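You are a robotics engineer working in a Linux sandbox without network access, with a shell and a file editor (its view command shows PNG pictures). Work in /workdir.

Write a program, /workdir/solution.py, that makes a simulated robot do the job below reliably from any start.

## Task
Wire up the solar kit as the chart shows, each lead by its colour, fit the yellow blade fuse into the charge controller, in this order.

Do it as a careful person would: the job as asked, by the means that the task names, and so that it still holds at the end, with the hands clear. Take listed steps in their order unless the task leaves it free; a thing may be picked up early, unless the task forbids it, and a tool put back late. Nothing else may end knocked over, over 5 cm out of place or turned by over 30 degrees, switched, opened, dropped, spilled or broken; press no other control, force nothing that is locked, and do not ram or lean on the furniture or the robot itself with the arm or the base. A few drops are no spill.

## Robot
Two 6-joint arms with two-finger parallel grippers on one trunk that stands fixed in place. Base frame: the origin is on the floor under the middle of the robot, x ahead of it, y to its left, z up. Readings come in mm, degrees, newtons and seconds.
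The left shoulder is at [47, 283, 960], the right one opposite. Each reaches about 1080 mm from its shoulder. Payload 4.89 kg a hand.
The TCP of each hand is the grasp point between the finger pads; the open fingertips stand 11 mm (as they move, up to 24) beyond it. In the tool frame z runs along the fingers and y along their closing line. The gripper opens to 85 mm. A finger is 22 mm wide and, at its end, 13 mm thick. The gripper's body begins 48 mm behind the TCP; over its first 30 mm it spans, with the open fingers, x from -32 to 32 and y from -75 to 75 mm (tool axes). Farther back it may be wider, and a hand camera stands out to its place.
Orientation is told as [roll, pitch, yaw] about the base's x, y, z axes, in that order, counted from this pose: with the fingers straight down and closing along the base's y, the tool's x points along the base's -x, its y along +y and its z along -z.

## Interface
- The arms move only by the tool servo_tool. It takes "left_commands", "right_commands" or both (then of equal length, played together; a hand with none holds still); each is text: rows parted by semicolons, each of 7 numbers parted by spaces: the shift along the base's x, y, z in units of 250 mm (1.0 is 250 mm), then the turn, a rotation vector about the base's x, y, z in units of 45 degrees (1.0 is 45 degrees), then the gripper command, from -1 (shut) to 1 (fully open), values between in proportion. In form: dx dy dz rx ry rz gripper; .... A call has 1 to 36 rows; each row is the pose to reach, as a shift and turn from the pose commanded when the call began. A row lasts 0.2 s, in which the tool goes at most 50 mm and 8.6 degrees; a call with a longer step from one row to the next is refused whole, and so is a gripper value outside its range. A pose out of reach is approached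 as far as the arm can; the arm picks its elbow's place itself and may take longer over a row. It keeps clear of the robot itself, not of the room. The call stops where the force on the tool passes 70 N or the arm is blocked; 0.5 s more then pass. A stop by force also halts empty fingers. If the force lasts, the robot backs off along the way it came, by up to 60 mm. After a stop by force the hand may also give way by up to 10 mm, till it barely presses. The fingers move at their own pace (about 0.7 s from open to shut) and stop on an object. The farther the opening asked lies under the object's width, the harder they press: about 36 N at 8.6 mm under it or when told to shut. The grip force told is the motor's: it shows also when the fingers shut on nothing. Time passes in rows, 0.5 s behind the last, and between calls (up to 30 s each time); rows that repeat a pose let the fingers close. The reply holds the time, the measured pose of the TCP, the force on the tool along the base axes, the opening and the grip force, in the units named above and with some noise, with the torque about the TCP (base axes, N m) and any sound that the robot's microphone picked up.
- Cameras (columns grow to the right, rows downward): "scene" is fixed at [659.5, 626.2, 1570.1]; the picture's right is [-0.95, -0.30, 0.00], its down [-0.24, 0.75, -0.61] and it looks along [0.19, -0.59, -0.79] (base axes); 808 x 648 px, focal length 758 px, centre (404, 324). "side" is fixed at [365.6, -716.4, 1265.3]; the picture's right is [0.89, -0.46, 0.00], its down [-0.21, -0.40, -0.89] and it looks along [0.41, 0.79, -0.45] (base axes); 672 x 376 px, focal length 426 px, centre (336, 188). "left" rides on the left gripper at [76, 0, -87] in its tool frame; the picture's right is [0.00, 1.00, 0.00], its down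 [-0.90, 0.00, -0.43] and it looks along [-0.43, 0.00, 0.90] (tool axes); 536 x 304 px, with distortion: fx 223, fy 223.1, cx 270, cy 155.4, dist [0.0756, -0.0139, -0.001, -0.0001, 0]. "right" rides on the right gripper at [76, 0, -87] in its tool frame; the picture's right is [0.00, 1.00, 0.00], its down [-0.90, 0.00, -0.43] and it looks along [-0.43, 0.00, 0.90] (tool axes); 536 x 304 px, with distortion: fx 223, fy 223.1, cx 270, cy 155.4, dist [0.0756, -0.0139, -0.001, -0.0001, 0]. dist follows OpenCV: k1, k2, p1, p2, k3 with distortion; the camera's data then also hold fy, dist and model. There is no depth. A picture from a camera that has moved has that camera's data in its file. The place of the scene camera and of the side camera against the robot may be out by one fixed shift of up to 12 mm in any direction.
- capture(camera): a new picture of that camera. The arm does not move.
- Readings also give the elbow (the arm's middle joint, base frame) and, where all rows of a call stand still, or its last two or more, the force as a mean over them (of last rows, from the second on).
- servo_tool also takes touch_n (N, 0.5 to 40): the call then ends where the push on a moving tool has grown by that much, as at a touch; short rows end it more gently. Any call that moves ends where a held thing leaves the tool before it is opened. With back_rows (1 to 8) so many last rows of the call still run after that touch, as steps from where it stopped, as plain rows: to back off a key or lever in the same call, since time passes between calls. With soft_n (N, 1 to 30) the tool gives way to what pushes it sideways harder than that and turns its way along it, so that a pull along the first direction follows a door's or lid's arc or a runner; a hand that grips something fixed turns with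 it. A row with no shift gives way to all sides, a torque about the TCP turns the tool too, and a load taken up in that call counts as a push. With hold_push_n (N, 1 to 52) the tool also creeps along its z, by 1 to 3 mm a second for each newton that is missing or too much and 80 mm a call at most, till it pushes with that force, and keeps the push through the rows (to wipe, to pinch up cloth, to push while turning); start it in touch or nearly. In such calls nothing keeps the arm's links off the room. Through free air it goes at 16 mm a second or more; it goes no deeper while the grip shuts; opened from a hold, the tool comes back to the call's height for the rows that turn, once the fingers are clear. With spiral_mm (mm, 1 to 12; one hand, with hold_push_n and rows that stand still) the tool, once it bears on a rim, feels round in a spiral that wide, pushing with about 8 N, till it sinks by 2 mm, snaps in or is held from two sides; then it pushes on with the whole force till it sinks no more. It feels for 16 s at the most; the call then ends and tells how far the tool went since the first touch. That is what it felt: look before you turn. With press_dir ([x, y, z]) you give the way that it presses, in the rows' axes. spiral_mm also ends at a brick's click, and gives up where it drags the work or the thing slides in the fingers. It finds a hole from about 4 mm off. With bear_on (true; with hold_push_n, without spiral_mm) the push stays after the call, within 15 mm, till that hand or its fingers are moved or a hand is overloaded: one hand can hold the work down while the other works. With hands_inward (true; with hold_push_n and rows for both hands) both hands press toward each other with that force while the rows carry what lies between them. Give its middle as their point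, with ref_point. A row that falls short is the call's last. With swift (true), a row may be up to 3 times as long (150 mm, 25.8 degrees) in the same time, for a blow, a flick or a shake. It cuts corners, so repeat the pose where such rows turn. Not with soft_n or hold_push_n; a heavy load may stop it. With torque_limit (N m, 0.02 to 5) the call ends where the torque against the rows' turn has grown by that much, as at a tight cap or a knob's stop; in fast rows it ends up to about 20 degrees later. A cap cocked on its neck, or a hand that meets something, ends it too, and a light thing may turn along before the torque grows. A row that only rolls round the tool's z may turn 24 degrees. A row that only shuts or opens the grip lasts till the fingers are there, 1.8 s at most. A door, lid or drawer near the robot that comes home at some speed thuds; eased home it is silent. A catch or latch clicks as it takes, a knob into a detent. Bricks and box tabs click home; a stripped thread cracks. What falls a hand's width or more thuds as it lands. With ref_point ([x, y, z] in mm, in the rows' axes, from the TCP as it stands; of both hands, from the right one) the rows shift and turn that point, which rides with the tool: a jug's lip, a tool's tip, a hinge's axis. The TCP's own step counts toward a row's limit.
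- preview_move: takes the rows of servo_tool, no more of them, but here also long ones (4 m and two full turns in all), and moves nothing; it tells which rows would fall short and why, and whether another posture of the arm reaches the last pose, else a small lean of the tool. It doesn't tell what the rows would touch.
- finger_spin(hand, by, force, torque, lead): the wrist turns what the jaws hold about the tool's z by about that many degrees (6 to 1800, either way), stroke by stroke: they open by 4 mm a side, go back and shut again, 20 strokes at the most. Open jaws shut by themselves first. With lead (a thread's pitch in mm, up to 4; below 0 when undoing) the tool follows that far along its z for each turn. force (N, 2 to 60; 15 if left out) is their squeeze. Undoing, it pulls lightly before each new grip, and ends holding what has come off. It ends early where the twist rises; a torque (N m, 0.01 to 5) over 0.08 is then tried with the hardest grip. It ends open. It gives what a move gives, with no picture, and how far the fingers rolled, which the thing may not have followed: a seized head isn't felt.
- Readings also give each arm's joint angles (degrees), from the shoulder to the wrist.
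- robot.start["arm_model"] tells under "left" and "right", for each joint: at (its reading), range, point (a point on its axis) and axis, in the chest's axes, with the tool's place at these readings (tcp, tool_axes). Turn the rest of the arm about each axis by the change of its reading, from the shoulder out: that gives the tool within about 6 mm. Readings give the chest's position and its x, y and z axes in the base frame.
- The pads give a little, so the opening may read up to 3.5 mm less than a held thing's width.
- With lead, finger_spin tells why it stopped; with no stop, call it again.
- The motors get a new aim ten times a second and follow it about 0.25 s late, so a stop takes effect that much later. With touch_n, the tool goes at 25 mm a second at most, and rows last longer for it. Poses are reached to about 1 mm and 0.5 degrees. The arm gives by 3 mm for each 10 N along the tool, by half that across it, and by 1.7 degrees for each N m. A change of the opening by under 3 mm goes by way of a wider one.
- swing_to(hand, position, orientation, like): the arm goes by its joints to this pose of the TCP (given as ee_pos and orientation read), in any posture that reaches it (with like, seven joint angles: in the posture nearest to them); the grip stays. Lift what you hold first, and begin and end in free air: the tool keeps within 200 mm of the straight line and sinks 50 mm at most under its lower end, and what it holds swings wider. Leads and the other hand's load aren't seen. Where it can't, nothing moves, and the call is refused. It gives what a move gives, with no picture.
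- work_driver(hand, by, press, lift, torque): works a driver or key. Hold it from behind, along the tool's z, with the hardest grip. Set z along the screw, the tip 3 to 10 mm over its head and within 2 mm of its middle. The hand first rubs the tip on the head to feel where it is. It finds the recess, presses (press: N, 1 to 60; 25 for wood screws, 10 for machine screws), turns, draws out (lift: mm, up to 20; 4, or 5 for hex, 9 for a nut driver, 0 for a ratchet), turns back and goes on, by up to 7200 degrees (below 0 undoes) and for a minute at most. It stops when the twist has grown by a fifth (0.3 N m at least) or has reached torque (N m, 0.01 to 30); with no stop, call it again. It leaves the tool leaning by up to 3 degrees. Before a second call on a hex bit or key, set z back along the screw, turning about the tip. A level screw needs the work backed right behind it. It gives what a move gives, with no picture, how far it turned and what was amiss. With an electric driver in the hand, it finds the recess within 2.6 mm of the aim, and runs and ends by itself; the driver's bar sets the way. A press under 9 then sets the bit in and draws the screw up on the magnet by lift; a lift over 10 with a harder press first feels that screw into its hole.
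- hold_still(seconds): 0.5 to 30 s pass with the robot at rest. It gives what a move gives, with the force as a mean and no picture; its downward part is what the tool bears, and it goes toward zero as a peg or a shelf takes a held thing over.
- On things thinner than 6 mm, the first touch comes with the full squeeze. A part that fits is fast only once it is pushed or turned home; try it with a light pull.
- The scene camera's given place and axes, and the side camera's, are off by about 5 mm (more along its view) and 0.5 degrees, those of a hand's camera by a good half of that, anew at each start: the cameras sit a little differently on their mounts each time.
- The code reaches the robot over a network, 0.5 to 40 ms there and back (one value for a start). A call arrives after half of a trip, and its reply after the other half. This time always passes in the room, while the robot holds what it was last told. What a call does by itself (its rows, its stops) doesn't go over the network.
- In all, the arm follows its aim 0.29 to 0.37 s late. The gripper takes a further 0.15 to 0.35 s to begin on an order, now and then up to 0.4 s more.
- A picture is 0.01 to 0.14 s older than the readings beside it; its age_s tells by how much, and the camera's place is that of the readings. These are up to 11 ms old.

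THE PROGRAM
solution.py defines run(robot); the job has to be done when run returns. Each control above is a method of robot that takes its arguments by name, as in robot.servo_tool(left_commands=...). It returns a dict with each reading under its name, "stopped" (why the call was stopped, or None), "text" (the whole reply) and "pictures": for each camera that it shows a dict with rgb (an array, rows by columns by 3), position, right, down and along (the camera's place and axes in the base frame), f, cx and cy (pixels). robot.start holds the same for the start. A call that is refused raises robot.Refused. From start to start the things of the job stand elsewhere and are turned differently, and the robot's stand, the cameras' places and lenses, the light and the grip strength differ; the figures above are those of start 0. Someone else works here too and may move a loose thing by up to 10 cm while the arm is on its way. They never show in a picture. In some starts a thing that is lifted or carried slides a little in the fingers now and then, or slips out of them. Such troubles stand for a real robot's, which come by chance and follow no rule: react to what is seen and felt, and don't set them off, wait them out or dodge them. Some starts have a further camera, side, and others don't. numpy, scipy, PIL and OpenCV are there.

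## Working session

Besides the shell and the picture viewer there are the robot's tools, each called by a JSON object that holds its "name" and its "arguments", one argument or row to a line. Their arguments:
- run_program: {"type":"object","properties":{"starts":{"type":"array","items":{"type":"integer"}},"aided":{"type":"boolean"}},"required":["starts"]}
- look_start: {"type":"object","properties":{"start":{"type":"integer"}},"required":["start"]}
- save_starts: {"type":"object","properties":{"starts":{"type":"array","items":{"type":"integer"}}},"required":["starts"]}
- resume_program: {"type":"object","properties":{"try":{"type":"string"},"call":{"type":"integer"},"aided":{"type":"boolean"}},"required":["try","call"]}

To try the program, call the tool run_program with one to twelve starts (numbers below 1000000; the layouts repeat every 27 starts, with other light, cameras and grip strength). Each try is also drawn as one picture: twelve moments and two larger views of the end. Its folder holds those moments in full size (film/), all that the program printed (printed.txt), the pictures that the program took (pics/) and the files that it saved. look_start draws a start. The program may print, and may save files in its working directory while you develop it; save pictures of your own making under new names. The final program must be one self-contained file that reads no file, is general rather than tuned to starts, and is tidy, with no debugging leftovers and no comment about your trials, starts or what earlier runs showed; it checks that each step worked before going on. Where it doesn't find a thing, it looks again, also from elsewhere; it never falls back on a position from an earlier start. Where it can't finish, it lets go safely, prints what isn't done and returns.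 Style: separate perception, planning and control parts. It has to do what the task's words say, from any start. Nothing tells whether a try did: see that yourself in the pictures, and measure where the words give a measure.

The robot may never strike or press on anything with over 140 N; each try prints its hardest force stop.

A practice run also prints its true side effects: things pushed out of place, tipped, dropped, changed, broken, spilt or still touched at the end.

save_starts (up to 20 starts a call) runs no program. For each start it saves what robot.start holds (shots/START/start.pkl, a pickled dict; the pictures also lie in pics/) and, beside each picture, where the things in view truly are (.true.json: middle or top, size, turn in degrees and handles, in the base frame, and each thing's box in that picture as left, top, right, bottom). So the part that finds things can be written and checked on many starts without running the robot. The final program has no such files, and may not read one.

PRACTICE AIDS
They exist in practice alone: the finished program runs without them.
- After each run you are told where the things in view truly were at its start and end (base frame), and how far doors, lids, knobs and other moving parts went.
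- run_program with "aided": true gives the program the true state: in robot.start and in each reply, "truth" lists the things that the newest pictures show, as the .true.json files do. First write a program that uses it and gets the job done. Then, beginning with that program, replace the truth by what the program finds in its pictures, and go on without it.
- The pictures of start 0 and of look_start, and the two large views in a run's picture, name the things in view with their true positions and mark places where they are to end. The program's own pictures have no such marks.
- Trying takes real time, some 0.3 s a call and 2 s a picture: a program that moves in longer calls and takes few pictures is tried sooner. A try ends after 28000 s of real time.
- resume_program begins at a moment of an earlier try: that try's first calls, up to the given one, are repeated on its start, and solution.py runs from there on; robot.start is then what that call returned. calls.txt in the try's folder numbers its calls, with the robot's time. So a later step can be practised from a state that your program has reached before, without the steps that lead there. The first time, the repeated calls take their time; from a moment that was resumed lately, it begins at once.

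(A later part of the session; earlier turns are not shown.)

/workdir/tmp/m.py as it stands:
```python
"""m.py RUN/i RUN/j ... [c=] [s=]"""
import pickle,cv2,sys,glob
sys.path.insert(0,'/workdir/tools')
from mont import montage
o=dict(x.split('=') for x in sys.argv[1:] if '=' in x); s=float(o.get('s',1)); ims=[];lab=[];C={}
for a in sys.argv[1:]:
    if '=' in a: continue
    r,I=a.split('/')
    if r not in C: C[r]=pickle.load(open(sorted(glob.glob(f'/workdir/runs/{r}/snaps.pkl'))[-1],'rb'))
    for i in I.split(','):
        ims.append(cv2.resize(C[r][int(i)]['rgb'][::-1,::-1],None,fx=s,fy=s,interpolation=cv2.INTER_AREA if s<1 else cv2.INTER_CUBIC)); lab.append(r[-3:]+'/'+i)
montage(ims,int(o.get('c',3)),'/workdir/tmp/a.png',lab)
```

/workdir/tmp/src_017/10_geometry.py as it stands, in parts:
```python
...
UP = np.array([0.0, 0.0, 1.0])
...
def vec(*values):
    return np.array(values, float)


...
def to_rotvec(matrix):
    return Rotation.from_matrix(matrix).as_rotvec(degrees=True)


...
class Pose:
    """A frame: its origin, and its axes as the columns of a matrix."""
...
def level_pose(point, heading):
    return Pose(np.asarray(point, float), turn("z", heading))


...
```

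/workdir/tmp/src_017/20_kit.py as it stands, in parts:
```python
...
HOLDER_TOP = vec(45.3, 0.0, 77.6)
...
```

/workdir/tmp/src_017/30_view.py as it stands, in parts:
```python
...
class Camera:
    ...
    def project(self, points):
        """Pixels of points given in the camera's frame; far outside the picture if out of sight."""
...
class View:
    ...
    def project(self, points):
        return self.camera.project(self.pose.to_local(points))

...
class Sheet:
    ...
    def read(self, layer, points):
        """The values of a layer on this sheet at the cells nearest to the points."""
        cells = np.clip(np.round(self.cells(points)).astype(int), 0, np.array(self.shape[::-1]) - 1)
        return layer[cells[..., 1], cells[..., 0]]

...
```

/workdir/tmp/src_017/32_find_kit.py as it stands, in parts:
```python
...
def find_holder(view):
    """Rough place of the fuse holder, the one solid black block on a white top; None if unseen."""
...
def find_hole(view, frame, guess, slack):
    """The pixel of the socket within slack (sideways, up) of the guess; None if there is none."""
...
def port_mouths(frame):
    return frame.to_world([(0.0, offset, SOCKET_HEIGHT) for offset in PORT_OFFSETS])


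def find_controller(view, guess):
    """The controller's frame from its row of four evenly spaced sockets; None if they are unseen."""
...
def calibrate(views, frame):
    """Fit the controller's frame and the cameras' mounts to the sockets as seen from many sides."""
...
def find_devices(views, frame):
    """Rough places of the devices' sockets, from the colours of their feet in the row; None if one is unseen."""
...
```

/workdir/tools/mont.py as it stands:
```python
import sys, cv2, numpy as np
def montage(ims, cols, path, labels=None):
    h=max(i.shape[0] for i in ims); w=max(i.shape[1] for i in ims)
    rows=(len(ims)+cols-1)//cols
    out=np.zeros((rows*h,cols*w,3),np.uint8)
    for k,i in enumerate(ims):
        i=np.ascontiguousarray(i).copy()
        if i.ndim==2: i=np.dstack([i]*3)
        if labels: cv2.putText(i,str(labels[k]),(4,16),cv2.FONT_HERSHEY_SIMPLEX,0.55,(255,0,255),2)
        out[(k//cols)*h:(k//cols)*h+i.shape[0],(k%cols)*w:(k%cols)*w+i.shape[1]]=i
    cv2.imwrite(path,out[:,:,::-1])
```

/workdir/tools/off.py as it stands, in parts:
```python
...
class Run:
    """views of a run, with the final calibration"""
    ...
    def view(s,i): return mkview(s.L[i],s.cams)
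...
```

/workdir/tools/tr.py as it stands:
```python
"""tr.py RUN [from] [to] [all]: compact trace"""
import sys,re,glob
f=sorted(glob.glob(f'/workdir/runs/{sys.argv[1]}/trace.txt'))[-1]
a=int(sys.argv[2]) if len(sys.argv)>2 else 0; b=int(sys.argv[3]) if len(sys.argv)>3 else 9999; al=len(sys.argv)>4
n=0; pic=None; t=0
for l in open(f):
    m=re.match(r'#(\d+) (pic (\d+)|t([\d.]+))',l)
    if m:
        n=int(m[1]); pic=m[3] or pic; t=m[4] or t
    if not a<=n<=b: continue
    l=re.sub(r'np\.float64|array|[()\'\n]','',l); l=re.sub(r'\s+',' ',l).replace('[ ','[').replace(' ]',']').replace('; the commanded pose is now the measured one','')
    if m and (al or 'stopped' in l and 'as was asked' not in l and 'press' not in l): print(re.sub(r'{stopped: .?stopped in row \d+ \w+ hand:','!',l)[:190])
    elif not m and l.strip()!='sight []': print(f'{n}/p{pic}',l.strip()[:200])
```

{"name": "run_program", "arguments": {
  "starts": [282,367,433,523,617,699,781,863,924,1013,1083,1179],
  "aided": true
}}

```text
start 282: the program ran to its end; ended at 1079 s after 310 calls; force stops 0; side effects: none; picture: runs/017_start282/film.png
truly, at the start (base frame, mm): yellow kit lead middle [578.0, -283.0, 740.0]; yellow barrel plug middle [617.0, -126.0, 747.0], turned -38.0 degrees; yellow barrel plug middle [658.0, -142.0, 747.0], turned -13.0 degrees; red kit lead middle [799.0, -262.0, 743.0]; red barrel plug middle [864.0, -133.0, 747.0], turned 94.0 degrees; red barrel plug middle [907.0, -140.0, 747.0], turned -12.0 degrees; white kit lead middle [706.0, 352.0, 743.0]; white barrel plug middle [651.0, 200.0, 747.0], turned 85.0 degrees; white barrel plug middle [694.0, 190.0, 747.0], turned 72.0 degrees; blue kit lead middle [825.0, 252.0, 743.0]; blue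 barrel plug middle [804.0, 91.0, 747.0], turned 107.0 degrees; blue barrel plug middle [848.0, 91.0, 747.0], turned 87.0 degrees; yellow blade fuse middle [794.0, -84.0, 744.0], turned -12.0 degrees; charge controller middle [941.0, 0.0, 779.0], turned -90.0 degrees; fuse rest middle [780.0, 13.0, 748.0], turned -73.0 degrees
truly, at the end (base frame, mm): yellow kit lead middle [736.0, 196.0, 761.0]; yellow barrel plug middle [866.0, 385.0, 775.0], turned -19.0 degrees; yellow barrel plug middle [866.0, 25.0, 775.0], turned 0.0 degrees; red kit lead middle [731.0, 109.0, 766.0]; red barrel plug middle [866.0, 75.0, 775.0], turned 145.0 degrees; red barrel plug middle [866.0, 215.0, 774.0], turned -95.0 degrees; white kit lead middle [751.0, -106.0, 756.0]; white barrel plug middle [864.0, -75.0, 774.0], turned 162.0 degrees; white barrel plug middle [866.0, -220.0, 775.0], turned 90.0 degrees; blue kit lead middle [763.0, -199.0, 753.0]; blue barrel plug middle [866.0, -25.0, 775.0], turned 166.0 degrees; blue barrel plug middle [865.0, -375.0, 774.0], turned -161.0 degrees; yellow blade fuse middle [925.0, 0.0, 823.0], turned -90.0 degrees; charge controller middle [941.0, 0.0, 779.0], turned -90.0 degrees
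Done: the kit is wired and the fuse is fitted.
real 1682 s, sim 1079 s, 86 pics

start 367: the program ran to its end; ended at 1030 s after 297 calls; force stops 0; side effects: none; picture: runs/017_start367/film.png
truly, at the start (base frame, mm): yellow kit lead middle [614.0, -147.0, 743.0]; yellow barrel plug middle [620.0, 15.0, 747.0], turned 81.0 degrees; yellow barrel plug middle [663.0, 7.0, 747.0], turned 66.0 degrees; red kit lead middle [769.0, -266.0, 743.0]; red barrel plug middle [722.0, -110.0, 747.0], turned 127.0 degrees; red barrel plug middle [766.0, -103.0, 747.0], turned 76.0 degrees; white kit lead middle [713.0, 139.0, 743.0]; white barrel plug middle [715.0, -23.0, 747.0], turned 104.0 degrees; white barrel plug middle [758.0, -16.0, 747.0], turned 95.0 degrees; blue kit lead middle [778.0, 108.0, 744.0]; blue barrel plug middle [820.0, -44.0, 747.0], turned 126.0 degrees; blue barrel plug middle [861.0, -27.0, 747.0], turned 168.0 degrees; yellow blade fuse middle [899.0, -148.0, 744.0], turned -74.0 degrees; charge controller middle [941.0, 0.0, 779.0], turned -90.0 degrees
truly, at the end (base frame, mm): yellow kit lead middle [761.0, 197.0, 752.0]; yellow barrel plug middle [866.0, 25.0, 775.0], turned -179.0 degrees; yellow barrel plug middle [866.0, 385.0, 775.0], turned 71.0 degrees; red kit lead middle [716.0, 127.0, 769.0]; red barrel plug middle [866.0, 75.0, 775.0], turned 5.0 degrees; red barrel plug middle [866.0, 215.0, 775.0], turned 91.0 degrees; white kit lead middle [754.0, -189.0, 763.0]; white barrel plug middle [866.0, -75.0, 775.0], turned -43.0 degrees; white barrel plug middle [866.0, -220.0, 775.0], turned 82.0 degrees; blue kit lead middle [771.0, -209.0, 751.0]; blue barrel plug middle [866.0, -25.0, 775.0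], turned -109.0 degrees; blue barrel plug middle [866.0, -375.0, 775.0], turned -91.0 degrees; yellow blade fuse middle [925.0, 0.0, 823.0], turned 90.0 degrees; charge controller middle [941.0, 0.0, 779.0], turned -90.0 degrees
Done: the kit is wired and the fuse is fitted.
real 1711 s, sim 1030 s, 83 pics

start 433: the program ran to its end; ended at 1248 s after 356 calls; force stops 0; side effects: none; picture: runs/017_start433/film.png
truly, at the start (base frame, mm): yellow kit lead middle [682.0, -243.0, 743.0]; yellow barrel plug middle [655.0, -83.0, 747.0], turned 92.0 degrees; yellow barrel plug middle [699.0, -81.0, 747.0], turned 77.0 degrees; red kit lead middle [785.0, -245.0, 743.0]; red barrel plug middle [788.0, -83.0, 747.0], turned 109.0 degrees; red barrel plug middle [831.0, -90.0, 747.0], turned 58.0 degrees; white kit lead middle [608.0, 382.0, 742.0]; white barrel plug middle [660.0, 228.0, 747.0], turned 160.0 degrees; white barrel plug middle [699.0, 248.0, 747.0], turned 169.0 degrees; blue kit lead middle [813.0, 352.0, 743.0]; blue barrel plug middle [811.0, 190.0, 747.0], turned 114.0 degrees; blue barrel plug middle [855.0, 195.0, 747.0], turned 94.0 degrees; yellow blade fuse middle [844.0, 78.0, 744.0], turned -12.0 degrees; charge controller middle [941.0, 50.0, 779.0], turned -90.0 degrees; fuse rest middle [657.0, 46.0, 748.0], turned -103.0 degrees
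truly, at the end (base frame, mm): yellow kit lead middle [735.0, 261.0, 755.0]; yellow barrel plug middle [865.0, 75.0, 775.0], turned 83.0 degrees; yellow barrel plug middle [864.0, 434.0, 775.0], turned -64.0 degrees; red kit lead middle [783.0, 243.0, 753.0]; red barrel plug middle [866.0, 125.0, 775.0], turned 75.0 degrees; red barrel plug middle [866.0, 265.0, 775.0], turned 163.0 degrees; white kit lead middle [738.0, -131.0, 772.0]; white barrel plug middle [866.0, -170.0, 775.0], turned -36.0 degrees; white barrel plug middle [866.0, -25.0, 775.0], turned 90.0 degrees; blue kit lead middle [755.0, -153.0, 751.0]; blue barrel plug middle [865.0, 25.0, 774.0], turned -171.0 degrees; blue barrel plug middle [866.0, -325.0, 775.0], turned 94.0 degrees; yellow blade fuse middle [925.0, 49.0, 823.0], turned 90.0 degrees; charge controller middle [941.0, 50.0, 779.0], turned -90.0 degrees
Setback: the left hand was stopped: stopped in row 6 (left hand): the force on the tool changed by as much as was asked; the commanded pose now lies on the row's line, as far along as the tool got
Setback: the left hand was stopped: stopped in row 6 (left hand): the force on the tool changed by as much as was asked; the commanded pose now lies on the row's line, as far along as the tool got
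Done: the kit is wired and the fuse is fitted.
real 1951 s, sim 1248 s, 92 pics

start 523: the program ran to its end; ended at 1141 s after 321 calls; force stops 0; side effects: none; picture: runs/017_start523/film.png
truly, at the start (base frame, mm): yellow kit lead middle [672.0, -232.0, 743.0]; yellow barrel plug middle [649.0, -72.0, 747.0], turned 74.0 degrees; yellow barrel plug middle [693.0, -72.0, 747.0], turned 60.0 degrees; red kit lead middle [760.0, -131.0, 744.0]; red barrel plug middle [826.0, 17.0, 747.0], turned 113.0 degrees; red barrel plug middle [864.0, -5.0, 747.0], turned 91.0 degrees; white kit lead middle [678.0, 303.0, 743.0]; white barrel plug middle [658.0, 142.0, 747.0], turned 98.0 degrees; white barrel plug middle [702.0, 142.0, 747.0], turned 85.0 degrees; blue kit lead middle [785.0, 241.0, 743.0]; blue barrel plug middle [776.0, 79.0, 747.0], turned 107.0 degrees; blue barrel plug middle [820.0, 83.0, 747.0], turned 95.0 degrees; yellow blade fuse middle [808.0, 167.0, 748.0], turned -174.0 degrees; charge controller middle [941.0, 0.0, 779.0], turned -90.0 degrees; fuse rest middle [677.0, 3.0, 748.0], turned -98.0 degrees
truly, at the end (base frame, mm): yellow kit lead middle [742.0, 203.0, 756.0]; yellow barrel plug middle [866.0, 25.0, 775.0], turned 59.0 degrees; yellow barrel plug middle [866.0, 384.0, 775.0], turned 91.0 degrees; red kit lead middle [710.0, 124.0, 758.0]; red barrel plug middle [866.0, 214.0, 775.0], turned 78.0 degrees; red barrel plug middle [866.0, 75.0, 775.0], turned -71.0 degrees; white kit lead middle [719.0, -142.0, 769.0]; white barrel plug middle [866.0, -220.0, 775.0], turned 90.0 degrees; white barrel plug middle [866.0, -75.0, 775.0], turned 144.0 degrees; blue kit lead middle [770.0, -185.0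, 752.0]; blue barrel plug middle [866.0, -25.0, 775.0], turned -170.0 degrees; blue barrel plug middle [866.0, -375.0, 775.0], turned 76.0 degrees; yellow blade fuse middle [925.0, 0.0, 824.0], turned 90.0 degrees; charge controller middle [941.0, 0.0, 779.0], turned -90.0 degrees
Setback: the yellow fuse is no longer where it was
Setback: the yellow fuse is no longer where it was
Done: the kit is wired and the fuse is fitted.
real 1813 s, sim 1140 s, 90 pics

start 617: the program ran to its end; ended at 1103 s after 313 calls; force stops 0; side effects: none; picture: runs/017_start617/film.png
truly, at the start (base frame, mm): yellow kit lead middle [665.0, -293.0, 743.0]; yellow barrel plug middle [647.0, -132.0, 747.0], turned 89.0 degrees; yellow barrel plug middle [692.0, -133.0, 747.0], turned 74.0 degrees; red kit lead middle [818.0, -215.0, 743.0]; red barrel plug middle [818.0, -69.0, 747.0], turned 133.0 degrees; red barrel plug middle [860.0, -56.0, 747.0], turned 85.0 degrees; white kit lead middle [623.0, 323.0, 743.0]; white barrel plug middle [642.0, 162.0, 747.0], turned 112.0 degrees; white barrel plug middle [684.0, 173.0, 747.0], turned 99.0 degrees; blue kit lead middle [792.0, 407.0, 743.0]; blue barrel plug middle [779.0, 260.0, 747.0], turned 69.0 degrees; blue barrel plug middle [820.0, 245.0, 747.0], turned 73.0 degrees; yellow blade fuse middle [806.0, 125.0, 744.0], turned 61.0 degrees; charge controller middle [941.0, 50.0, 779.0], turned -90.0 degrees; fuse rest middle [677.0, 47.0, 748.0], turned -96.0 degrees
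truly, at the end (base frame, mm): yellow kit lead middle [735.0, 257.0, 752.0]; yellow barrel plug middle [866.0, 435.0, 775.0], turned 68.0 degrees; yellow barrel plug middle [866.0, 75.0, 775.0], turned 79.0 degrees; red kit lead middle [770.0, 249.0, 758.0]; red barrel plug middle [866.0, 125.0, 775.0], turned 87.0 degrees; red barrel plug middle [866.0, 265.0, 775.0], turned 140.0 degrees; white kit lead middle [749.0, -158.0, 765.0]; white barrel plug middle [865.0, -25.0, 774.0], turned 172.0 degrees; white barrel plug middle [866.0, -170.0, 775.0], turned 15.0 degrees; blue kit lead middle [763.0, -148.0, 752.0]; blue barrel plug middle [866.0, 24.0, 775.0], turned -25.0 degrees; blue barrel plug middle [866.0, -325.0, 775.0], turned -129.0 degrees; yellow blade fuse middle [925.0, 49.0, 823.0], turned 90.0 degrees; charge controller middle [941.0, 50.0, 779.0], turned -90.0 degrees
Done: the kit is wired and the fuse is fitted.
real 1673 s, sim 1103 s, 86 pics

start 699: the program ran to its end; ended at 1074 s after 306 calls; force stops 0; side effects: none; picture: runs/017_start699/film.png
truly, at the start (base frame, mm): yellow kit lead middle [721.0, -181.0, 743.0]; yellow barrel plug middle [653.0, -34.0, 747.0], turned 169.0 degrees; yellow barrel plug middle [695.0, -21.0, 747.0], turned 166.0 degrees; red kit lead middle [795.0, -210.0, 744.0]; red barrel plug middle [820.0, -50.0, 747.0], turned 100.0 degrees; red barrel plug middle [862.0, -62.0, 747.0], turned 57.0 degrees; white kit lead middle [543.0, 363.0, 695.0]; white barrel plug middle [610.0, 235.0, 747.0], turned -55.0 degrees; white barrel plug middle [644.0, 262.0, 747.0], turned -50.0 degrees; blue kit lead middle [788.0, 367.0, 743.0]; blue barrel plug middle [723.0, 219.0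, 747.0], turned 91.0 degrees; blue barrel plug middle [765.0, 207.0, 747.0], turned 71.0 degrees; yellow blade fuse middle [732.0, 119.0, 744.0], turned 40.0 degrees; charge controller middle [941.0, 100.0, 779.0], turned -90.0 degrees
truly, at the end (base frame, mm): yellow kit lead middle [736.0, 307.0, 750.0]; yellow barrel plug middle [865.0, 125.0, 774.0], turned 11.0 degrees; yellow barrel plug middle [866.0, 485.0, 775.0], turned -108.0 degrees; red kit lead middle [714.0, 252.0, 764.0]; red barrel plug middle [866.0, 175.0, 775.0], turned 12.0 degrees; red barrel plug middle [866.0, 315.0, 775.0], turned 90.0 degrees; white kit lead middle [777.0, -14.0, 755.0]; white barrel plug middle [865.0, 25.0, 776.0], turned -12.0 degrees; white barrel plug middle [866.0, -120.0, 775.0], turned -90.0 degrees; blue kit lead middle [742.0, -86.0, 758.0]; blue barrel plug middle [864.0, 74.0, 775.0], turned -170.0 degrees; blue barrel plug middle [865.0, -275.0, 775.0], turned -77.0 degrees; yellow blade fuse middle [925.0, 99.0, 823.0], turned 90.0 degrees; charge controller middle [941.0, 100.0, 779.0], turned -90.0 degrees
Done: the kit is wired and the fuse is fitted.
real 1676 s, sim 1074 s, 87 pics

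start 781: the program ran to its end; ended at 1393 s after 394 calls; force stops 0; side effects: none; picture: runs/017_start781/film.png
truly, at the start (base frame, mm): yellow kit lead middle [746.0, -290.0, 744.0]; yellow barrel plug middle [635.0, -172.0, 747.0], turned -36.0 degrees; yellow barrel plug middle [672.0, -146.0, 747.0], turned -58.0 degrees; red kit lead middle [731.0, -233.0, 744.0]; red barrel plug middle [755.0, -73.0, 747.0], turned 33.0 degrees; red barrel plug middle [798.0, -84.0, 747.0], turned 22.0 degrees; white kit lead middle [696.0, 135.0, 743.0]; white barrel plug middle [643.0, -18.0, 747.0], turned 83.0 degrees; white barrel plug middle [687.0, -27.0, 747.0], turned 76.0 degrees; blue kit lead middle [798.0, 228.0, 743.0]; blue barrel plug middle [824.0, 80.0, 747.0], turned 84.0 degrees; blue barrel plug middle [868.0, 79.0, 747.0], turned 92.0 degrees; yellow blade fuse middle [719.0, 89.0, 747.0], turned -5.0 degrees; charge controller middle [941.0, 0.0, 779.0], turned -90.0 degrees; fuse rest middle [766.0, 10.0, 748.0], turned -75.0 degrees
truly, at the end (base frame, mm): yellow kit lead middle [738.0, 205.0, 754.0]; yellow barrel plug middle [866.0, 24.0, 775.0], turned 97.0 degrees; yellow barrel plug middle [866.0, 384.0, 775.0], turned -116.0 degrees; red kit lead middle [711.0, 129.0, 764.0]; red barrel plug middle [864.0, 214.0, 775.0], turned 94.0 degrees; red barrel plug middle [866.0, 75.0, 775.0], turned 90.0 degrees; white kit lead middle [749.0, -202.0, 768.0]; white barrel plug middle [866.0, -75.0, 775.0], turned 108.0 degrees; white barrel plug middle [866.0, -220.0, 775.0], turned 138.0 degrees; blue kit lead middle [756.0, -221.0, 752.0]; blue barrel plug middle [866.0, -25.0, 775.0], turned 102.0 degrees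; blue barrel plug middle [866.0, -375.0, 775.0], turned -59.0 degrees; yellow blade fuse middle [925.0, -1.0, 823.0], turned -90.0 degrees; charge controller middle [941.0, 0.0, 779.0], turned -90.0 degrees
Done: the kit is wired and the fuse is fitted.
real 2052 s, sim 1393 s, 109 pics

start 863: the program ran to its end; ended at 1109 s after 323 calls; force stops 0; side effects: none; picture: runs/017_start863/film.png
truly, at the start (base frame, mm): yellow kit lead middle [592.0, -275.0, 742.0]; yellow barrel plug middle [623.0, -116.0, 747.0], turned -9.0 degrees; yellow barrel plug middle [664.0, -130.0, 747.0], turned -2.0 degrees; red kit lead middle [835.0, -313.0, 743.0]; red barrel plug middle [820.0, -152.0, 747.0], turned 115.0 degrees; red barrel plug middle [864.0, -154.0, 747.0], turned 64.0 degrees; white kit lead middle [725.0, 245.0, 743.0]; white barrel plug middle [650.0, 101.0, 747.0], turned 77.0 degrees; white barrel plug middle [691.0, 86.0, 747.0], turned 64.0 degrees; blue kit lead middle [830.0, 118.0, 743.0]; blue barrel plug middle [810.0, -43.0, 747.0], turned 108.0 degrees; blue barrel plug middle [854.0, -42.0, 747.0], turned 87.0 degrees; yellow blade fuse middle [626.0, -2.0, 744.0], turned -123.0 degrees; charge controller middle [941.0, 0.0, 779.0], turned -90.0 degrees; fuse rest middle [704.0, -16.0, 748.0], turned -78.0 degrees
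truly, at the end (base frame, mm): yellow kit lead middle [759.0, 203.0, 752.0]; yellow barrel plug middle [866.0, 25.0, 775.0], turned 2.0 degrees; yellow barrel plug middle [866.0, 385.0, 775.0], turned -167.0 degrees; red kit lead middle [709.0, 144.0, 752.0]; red barrel plug middle [866.0, 215.0, 775.0], turned 86.0 degrees; red barrel plug middle [866.0, 75.0, 775.0], turned 71.0 degrees; white kit lead middle [744.0, -141.0, 766.0]; white barrel plug middle [866.0, -220.0, 775.0], turned -161.0 degrees; white barrel plug middle [866.0, -75.0, 775.0], turned 3.0 degrees; blue kit lead middle [754.0, -207.0, 752.0]; blue barrel plug middle [865.0, -25.0, 774.0], turned -177.0 degrees; blue barrel plug middle [866.0, -375.0, 775.0], turned 91.0 degrees; yellow blade fuse middle [925.0, 0.0, 823.0], turned 90.0 degrees; charge controller middle [941.0, 0.0, 779.0], turned -90.0 degrees
Setback: the fingers met something above the white plug
Setback: the fingers met something above the white plug
Done: the kit is wired and the fuse is fitted.
real 1736 s, sim 1109 s, 86 pics

start 924: the program ran to its end; ended at 1089 s after 305 calls; force stops 0; side effects: none; picture: runs/017_start924/film.png
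truly, at the start (base frame, mm): yellow kit lead middle [667.0, -231.0, 744.0]; yellow barrel plug middle [642.0, -69.0, 747.0], turned 55.0 degrees; yellow barrel plug middle [686.0, -71.0, 747.0], turned -110.0 degrees; red kit lead middle [760.0, -262.0, 744.0]; red barrel plug middle [816.0, -121.0, 747.0], turned 98.0 degrees; red barrel plug middle [864.0, -124.0, 747.0], turned 53.0 degrees; white kit lead middle [608.0, 286.0, 742.0]; white barrel plug middle [665.0, 134.0, 747.0], turned 164.0 degrees; white barrel plug middle [703.0, 155.0, 747.0], turned 175.0 degrees; blue kit lead middle [823.0, 195.0, 743.0]; blue barrel plug middle [794.0, 36.0, 747.0], turned 97.0 degrees; blue barrel plug middle [838.0, 34.0, 747.0], turned 86.0 degrees; yellow blade fuse middle [815.0, 149.0, 746.0], turned -139.0 degrees; charge controller middle [941.0, 0.0, 779.0], turned -90.0 degrees
truly, at the end (base frame, mm): yellow kit lead middle [739.0, 210.0, 754.0]; yellow barrel plug middle [866.0, 25.0, 775.0], turned 65.0 degrees; yellow barrel plug middle [866.0, 385.0, 775.0], turned -33.0 degrees; red kit lead middle [710.0, 162.0, 761.0]; red barrel plug middle [866.0, 215.0, 775.0], turned 90.0 degrees; red barrel plug middle [866.0, 75.0, 775.0], turned 90.0 degrees; white kit lead middle [710.0, -145.0, 763.0]; white barrel plug middle [865.0, -75.0, 775.0], turned -90.0 degrees; white barrel plug middle [866.0, -220.0, 775.0], turned -90.0 degrees; blue kit lead middle [754.0, -196.0, 752.0]; blue barrel plug middle [866.0, -25.0, 775.0], turned -161.0 degrees; blue barrel plug middle [866.0, -375.0, 775.0], turned -114.0 degrees; yellow blade fuse middle [925.0, -1.0, 823.0], turned 90.0 degrees; charge controller middle [941.0, 0.0, 779.0], turned -90.0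 degrees
Done: the kit is wired and the fuse is fitted.
real 1729 s, sim 1089 s, 86 pics

start 1013: the program ran to its end; ended at 90 s after 46 calls; force stops 0; side effects: none; picture: runs/017_start1013/film.png
truly, at the start (base frame, mm): yellow kit lead middle [577.0, -140.0, 739.0]; yellow barrel plug middle [617.0, 17.0, 747.0], turned -40.0 degrees; yellow barrel plug middle [658.0, 0.0, 747.0], turned -15.0 degrees; red kit lead middle [804.0, -342.0, 743.0]; red barrel plug middle [810.0, -180.0, 747.0], turned 108.0 degrees; red barrel plug middle [854.0, -187.0, 747.0], turned 57.0 degrees; white kit lead middle [644.0, 272.0, 743.0]; white barrel plug middle [653.0, 110.0, 747.0], turned 108.0 degrees; white barrel plug middle [696.0, 118.0, 747.0], turned 95.0 degrees; blue kit lead middle [775.0, 162.0, 743.0]; blue barrel plug middle [734.0, 16.0, 747.0], turned 63.0 degrees; blue barrel plug middle [774.0, -3.0, 747.0], turned 68.0 degrees; yellow blade fuse middle [812.0, 145.0, 747.0], turned -24.0 degrees; charge controller middle [941.0, 0.0, 779.0], turned -90.0 degrees
truly, at the end (base frame, mm): yellow kit lead middle [577.0, -140.0, 739.0]; yellow barrel plug middle [617.0, 17.0, 747.0], turned -40.0 degrees; yellow barrel plug middle [658.0, 0.0, 747.0], turned -15.0 degrees; red kit lead middle [804.0, -342.0, 743.0]; red barrel plug middle [810.0, -180.0, 747.0], turned 108.0 degrees; red barrel plug middle [854.0, -187.0, 747.0], turned 57.0 degrees; white kit lead middle [644.0, 272.0, 743.0]; white barrel plug middle [653.0, 110.0, 747.0], turned 108.0 degrees; white barrel plug middle [696.0, 118.0, 747.0], turned 95.0 degrees; blue kit lead middle [775.0, 162.0, 743.0]; blue barrel plug middle [734.0, 16.0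, 747.0], turned 63.0 degrees; blue barrel plug middle [774.0, -3.0, 747.0], turned 68.0 degrees; yellow blade fuse middle [812.0, 145.0, 747.0], turned -24.0 degrees; charge controller middle [941.0, 0.0, 779.0], turned -90.0 degrees
Given up: the battery's socket was not found
Not done: the whole job
real 100 s, sim 90 s, 21 pics

start 1083: the program ran to its end; ended at 995 s after 289 calls; force stops 0; side effects: none; picture: runs/017_start1083/film.png
truly, at the start (base frame, mm): yellow kit lead middle [626.0, -379.0, 743.0]; yellow barrel plug middle [660.0, -221.0, 747.0], turned 68.0 degrees; yellow barrel plug middle [702.0, -235.0, 747.0], turned 51.0 degrees; red kit lead middle [723.0, -352.0, 743.0]; red barrel plug middle [787.0, -203.0, 747.0], turned 65.0 degrees; red barrel plug middle [824.0, -226.0, 747.0], turned 23.0 degrees; white kit lead middle [758.0, 163.0, 743.0]; white barrel plug middle [646.0, 46.0, 747.0], turned 58.0 degrees; white barrel plug middle [681.0, 20.0, 747.0], turned 54.0 degrees; blue kit lead middle [667.0, 67.0, 744.0]; blue barrel plug middle [715.0, -85.0, 747.0], turned 118.0 degrees; blue barrel plug middle [755.0, -67.0, 747.0], turned 111.0 degrees; yellow blade fuse middle [619.0, -22.0, 744.0], turned -94.0 degrees; charge controller middle [941.0, -50.0, 779.0], turned -90.0 degrees
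truly, at the end (base frame, mm): yellow kit lead middle [766.0, 154.0, 753.0]; yellow barrel plug middle [866.0, -25.0, 775.0], turned -107.0 degrees; yellow barrel plug middle [866.0, 335.0, 775.0], turned -169.0 degrees; red kit lead middle [708.0, 83.0, 759.0]; red barrel plug middle [866.0, 165.0, 775.0], turned 92.0 degrees; red barrel plug middle [866.0, 25.0, 775.0], turned 90.0 degrees; white kit lead middle [751.0, -207.0, 769.0]; white barrel plug middle [866.0, -270.0, 775.0], turned 74.0 degrees; white barrel plug middle [866.0, -125.0, 775.0], turned -59.0 degrees; blue kit lead middle [735.0, -252.0, 758.0]; blue barrel plug middle [866.0, -75.0, 775.0], turned 145.0 degrees; blue barrel plug middle [866.0, -425.0, 775.0], turned 90.0 degrees; yellow blade fuse middle [925.0, -50.0, 823.0], turned 90.0 degrees; charge controller middle [941.0, -50.0, 779.0], turned -90.0 degrees
Done: the kit is wired and the fuse is fitted.
real 1577 s, sim 995 s, 81 pics

start 1179: the program ran to its end; ended at 1026 s after 294 calls; force stops 0; side effects: none; picture: runs/017_start1179/film.png
truly, at the start (base frame, mm): yellow kit lead middle [580.0, -331.0, 740.0]; yellow barrel plug middle [618.0, -173.0, 747.0], turned -36.0 degrees; yellow barrel plug middle [659.0, -189.0, 747.0], turned -12.0 degrees; red kit lead middle [795.0, -204.0, 743.0]; red barrel plug middle [787.0, -42.0, 747.0], turned 113.0 degrees; red barrel plug middle [831.0, -46.0, 747.0], turned 62.0 degrees; white kit lead middle [586.0, 176.0, 742.0]; white barrel plug middle [605.0, 15.0, 747.0], turned -165.0 degrees; white barrel plug middle [647.0, 26.0, 747.0], turned 176.0 degrees; blue kit lead middle [794.0, 237.0, 743.0]; blue barrel plug middle [767.0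, 91.0, 747.0], turned 65.0 degrees; blue barrel plug middle [807.0, 73.0, 747.0], turned 68.0 degrees; yellow blade fuse middle [625.0, -40.0, 744.0], turned 88.0 degrees; charge controller middle [941.0, -50.0, 779.0], turned -90.0 degrees
truly, at the end (base frame, mm): yellow kit lead middle [753.0, 160.0, 753.0]; yellow barrel plug middle [865.0, -25.0, 776.0], turned -139.0 degrees; yellow barrel plug middle [866.0, 335.0, 775.0], turned -141.0 degrees; red kit lead middle [709.0, 103.0, 752.0]; red barrel plug middle [866.0, 165.0, 775.0], turned 89.0 degrees; red barrel plug middle [866.0, 25.0, 775.0], turned -63.0 degrees; white kit lead middle [770.0, -237.0, 756.0]; white barrel plug middle [866.0, -125.0, 775.0], turned -171.0 degrees; white barrel plug middle [866.0, -270.0, 775.0], turned 77.0 degrees; blue kit lead middle [768.0, -269.0, 754.0]; blue barrel plug middle [866.0, -75.0, 775.0], turned -150.0 degrees; blue barrel plug middle [866.0, -425.0, 775.0], turned 84.0 degrees; yellow blade fuse middle [925.0, -51.0, 823.0], turned -90.0 degrees; charge controller middle [941.0, -50.0, 779.0], turned -90.0 degrees
Done: the kit is wired and the fuse is fitted.
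real 1643 s, sim 1026 s, 81 pics
```

```bash
cd /workdir; python3 tools/tr.py 017_start1013 0 99 all | tail -14 | cut -c1-140; python3 tmp/m.py 017_start1013/0,1,13,14,15,16,17,18,19 c=3
```

```text
#34 pic 15 right do>find_kit>_locate_sockets>view
#35 t72.0 do>find_kit>_locate_sockets>view>travel L [835.5, 208.0, 862.8] [0, -40, 0] F [-0.2, 0.2, -0.2] o 28.4 g0 
#35 t72.0 do>find_kit>_locate_sockets>view>travel R [529.7, -550.1, 1079.3] [0, 0, 0] F [0.4, -0.3, -0.9] o 28.2 g0 
#36 pic 16 left do>find_kit>_locate_sockets>view
#37 t74.9 do>find_kit>_locate_sockets>view>travel L [818.7, 179.5, 892.0] [0, -35, 25] F [0.0, -0.3, 0.3] o 28.4 g0 
#38 pic 17 left do>find_kit>_locate_sockets>view
#39 t78.6 do>find_kit>_locate_sockets>view>travel L [818.5, 236.3, 891.8] [0, -35, -25] F [0.4, 0.6, -0.3] o 28.4 g0 
#40 pic 18 left do>find_kit>_locate_sockets>view
#41 t81.5 do>find_kit>_locate_sockets>view>travel L [815.4, 207.9, 860.2] [0, -48, 0] F [-0.1, 1.1, 0.2] o 28.4 g0 
#42 pic 19 left do>find_kit>_locate_sockets>view
#43 t84.5 do>find_kit>_locate_sockets>view>travel L [834.3, 208.8, 901.5] [0, -25, 0] F [1.0, -1.1, -0.2] o 28.4 g0 
#44 pic 20 left do>find_kit>_locate_sockets>view
#45 t88.8 withdraw>travel L [529.2, 549.0, 1080.0] [0, 0, 0] F [-0.5, 1.0, 0.9] o 28.4 g0 
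#46 t90.0 withdraw>travel R [529.6, -550.1, 1079.3] [0, 0, 0] F [1.3, 0.2, -0.1] o 28.2 g0 
```

View /workdir/tmp/a.png

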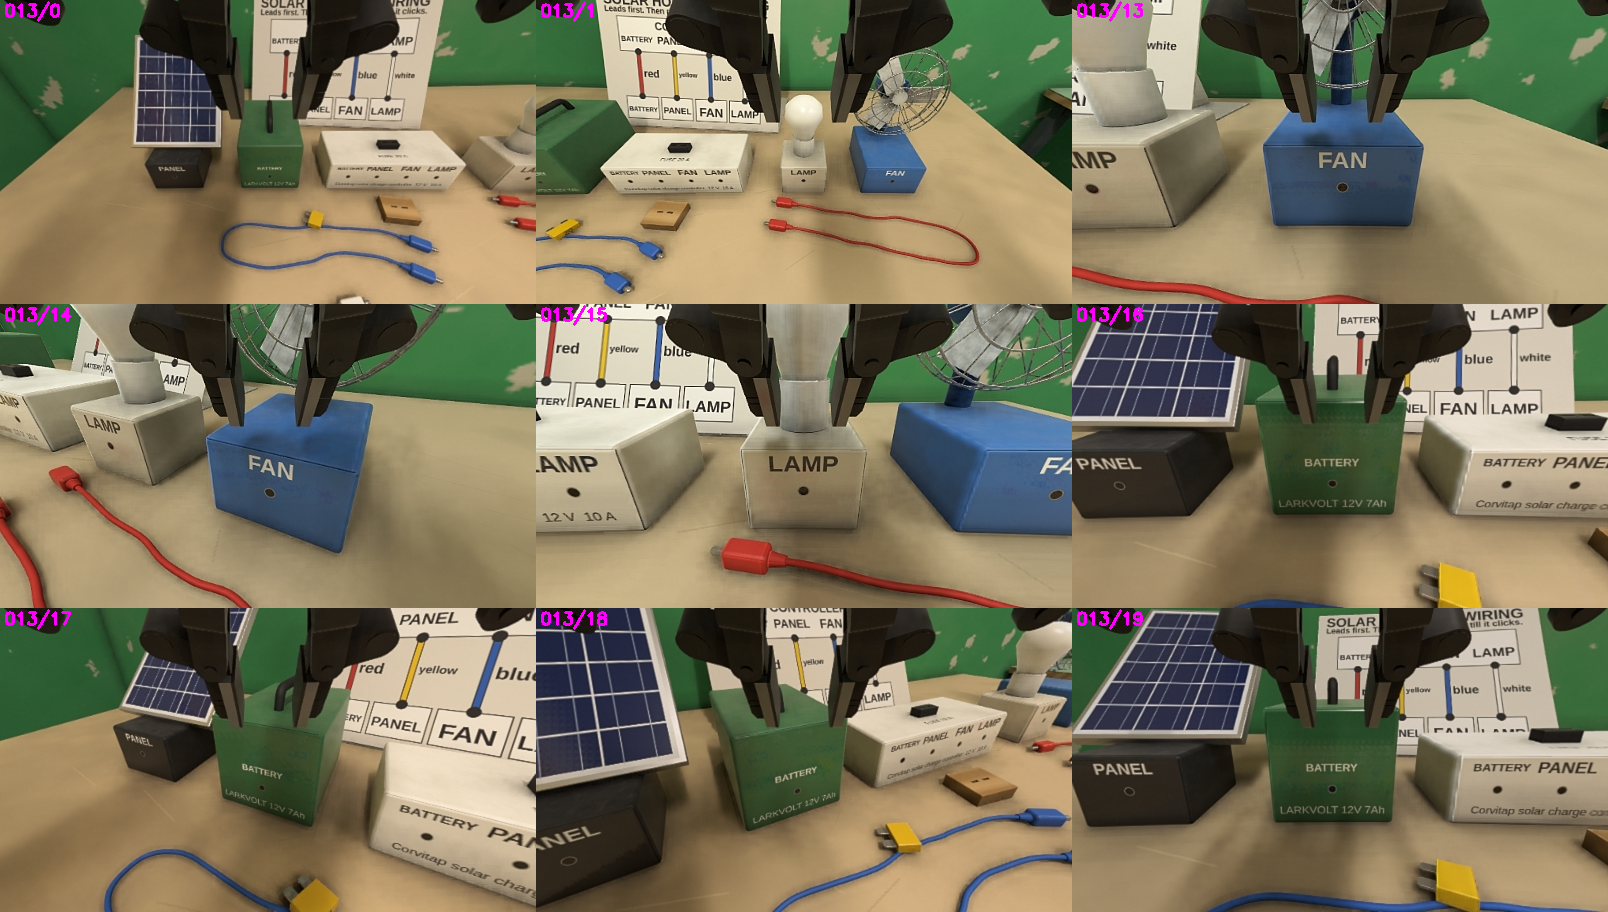

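```bash
cd /workdir; cat > tmp/t2.py <<'E'
exec(open('tools/off.py').read())
r=Run('017_start1013')
for c in r.cams.values(): c.mount=Pose(np.zeros(3),np.eye(3))
V=[r.view(i) for i in range(len(r.L))]
print([(i,p['name'][-18:],p['cam'][0]) for i,p in enumerate(r.L[:14])])
h=[find_holder(v) for v in V[:2]]; print(h)
g=level_pose([x for x in h if x is not None][0]-HOLDER_TOP+8*UP,0); fr=find_controller(V[2],g); print(fr.p,fr.heading)
fr2=calibrate(V[3:13],fr); print(fr2.p,fr2.heading,[(c.mount.p,to_rotvec(c.mount.R)) for c in r.cams.values()])
for i in range(3,13): print(i,[None if (p:=find_hole(V[i],fr,m,(12,9))) is None else (V[i].project(m2)-p).round(1).tolist() for m,m2 in zip(port_mouths(fr),port_mouths(fr2))])
V=[r.view(i) for i in range(len(r.L))]
pl=find_devices(V[:2],fr2); print(pl)
for i in range(16,21):
    p=find_hole(V[i],fr2,pl['battery'],(22,5)); print(i,p,V[i].project(vec(880,215,775.5)))
E
python3 tmp/t2.py
```

```text
[(0, 'overview>view_both', 'l'), (1, 'overview>view_both', 'r'), (2, 'nd_controller>view', 'r'), (3, 'do>find_kit>view', 'l'), (4, 'do>find_kit>view', 'l'), (5, 'do>find_kit>view', 'l'), (6, 'do>find_kit>view', 'l'), (7, 'do>find_kit>view', 'l'), (8, 'do>find_kit>view', 'r'), (9, 'do>find_kit>view', 'r'), (10, 'do>find_kit>view', 'r'), (11, 'do>find_kit>view', 'r'), (12, 'do>find_kit>view', 'r'), (13, 'ocate_sockets>view', 'r')]
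[array([937.1,  -9.5, 809.6]), array([928. ,   2.1, 809.6])]
[871.8  -3.1 743.1] -0.10557562115272236
[880.4  -0.2 739.7] 0.11538641171857525 [(array([ 5. ,  5.3, -2.9]), array([ 0.3,  0.1, -5.3])), (array([ 2.1, -0.5,  9.1]), array([-0.2,  0.3, -0.2]))]
3 [[-2.8, -0.3], [-1.3, -5.5], [12.2, 7.7], [15.1, 1.9]]
4 [[-3.7, -2.6], [-9.7, 4.4], [-5.7, 2.0], [19.4, 9.6]]
5 [[0.2, -0.1], [-2.1, 7.9], [0.5, 3.1], [-7.6, 0.1]]
6 [[-5.4, -1.5], [0.7, 9.3], [-1.3, 3.1], [4.5, -0.3]]
7 [[0.1, 0.1], [9.5, 7.1], [3.7, 3.8], [6.4, -2.2]]
8 [[-0.0, 0.2], [-0.1, 0.2], [0.0, 0.2], [0.1, 0.2]]
9 [[-0.0, -0.0], [-0.1, -0.2], [-0.1, -0.2], [-0.1, -0.1]]
10 [[-0.1, -0.1], [-0.1, -0.1], [-0.1, -0.1], [-0.0, -0.1]]
11 [[0.1, -0.0], [0.2, -0.1], [0.0, -0.0], [0.1, 0.1]]
12 [[0.1, -0.0], [-0.0, 0.0], [0.1, 0.0], None]
{'battery': array([880. , 207.8, 775.2]), 'fan': array([ 881.1, -374.2,  775.2]), 'panel': array([879.6, 381.8, 775.2]), 'lamp': array([ 880.8, -222.2,  775.2])}
16 None [274.5 115.5]
17 None [273.7 117.1]
18 None [274.3 113.8]
19 None [275.  114.8]
20 None [273.  115.5]
```

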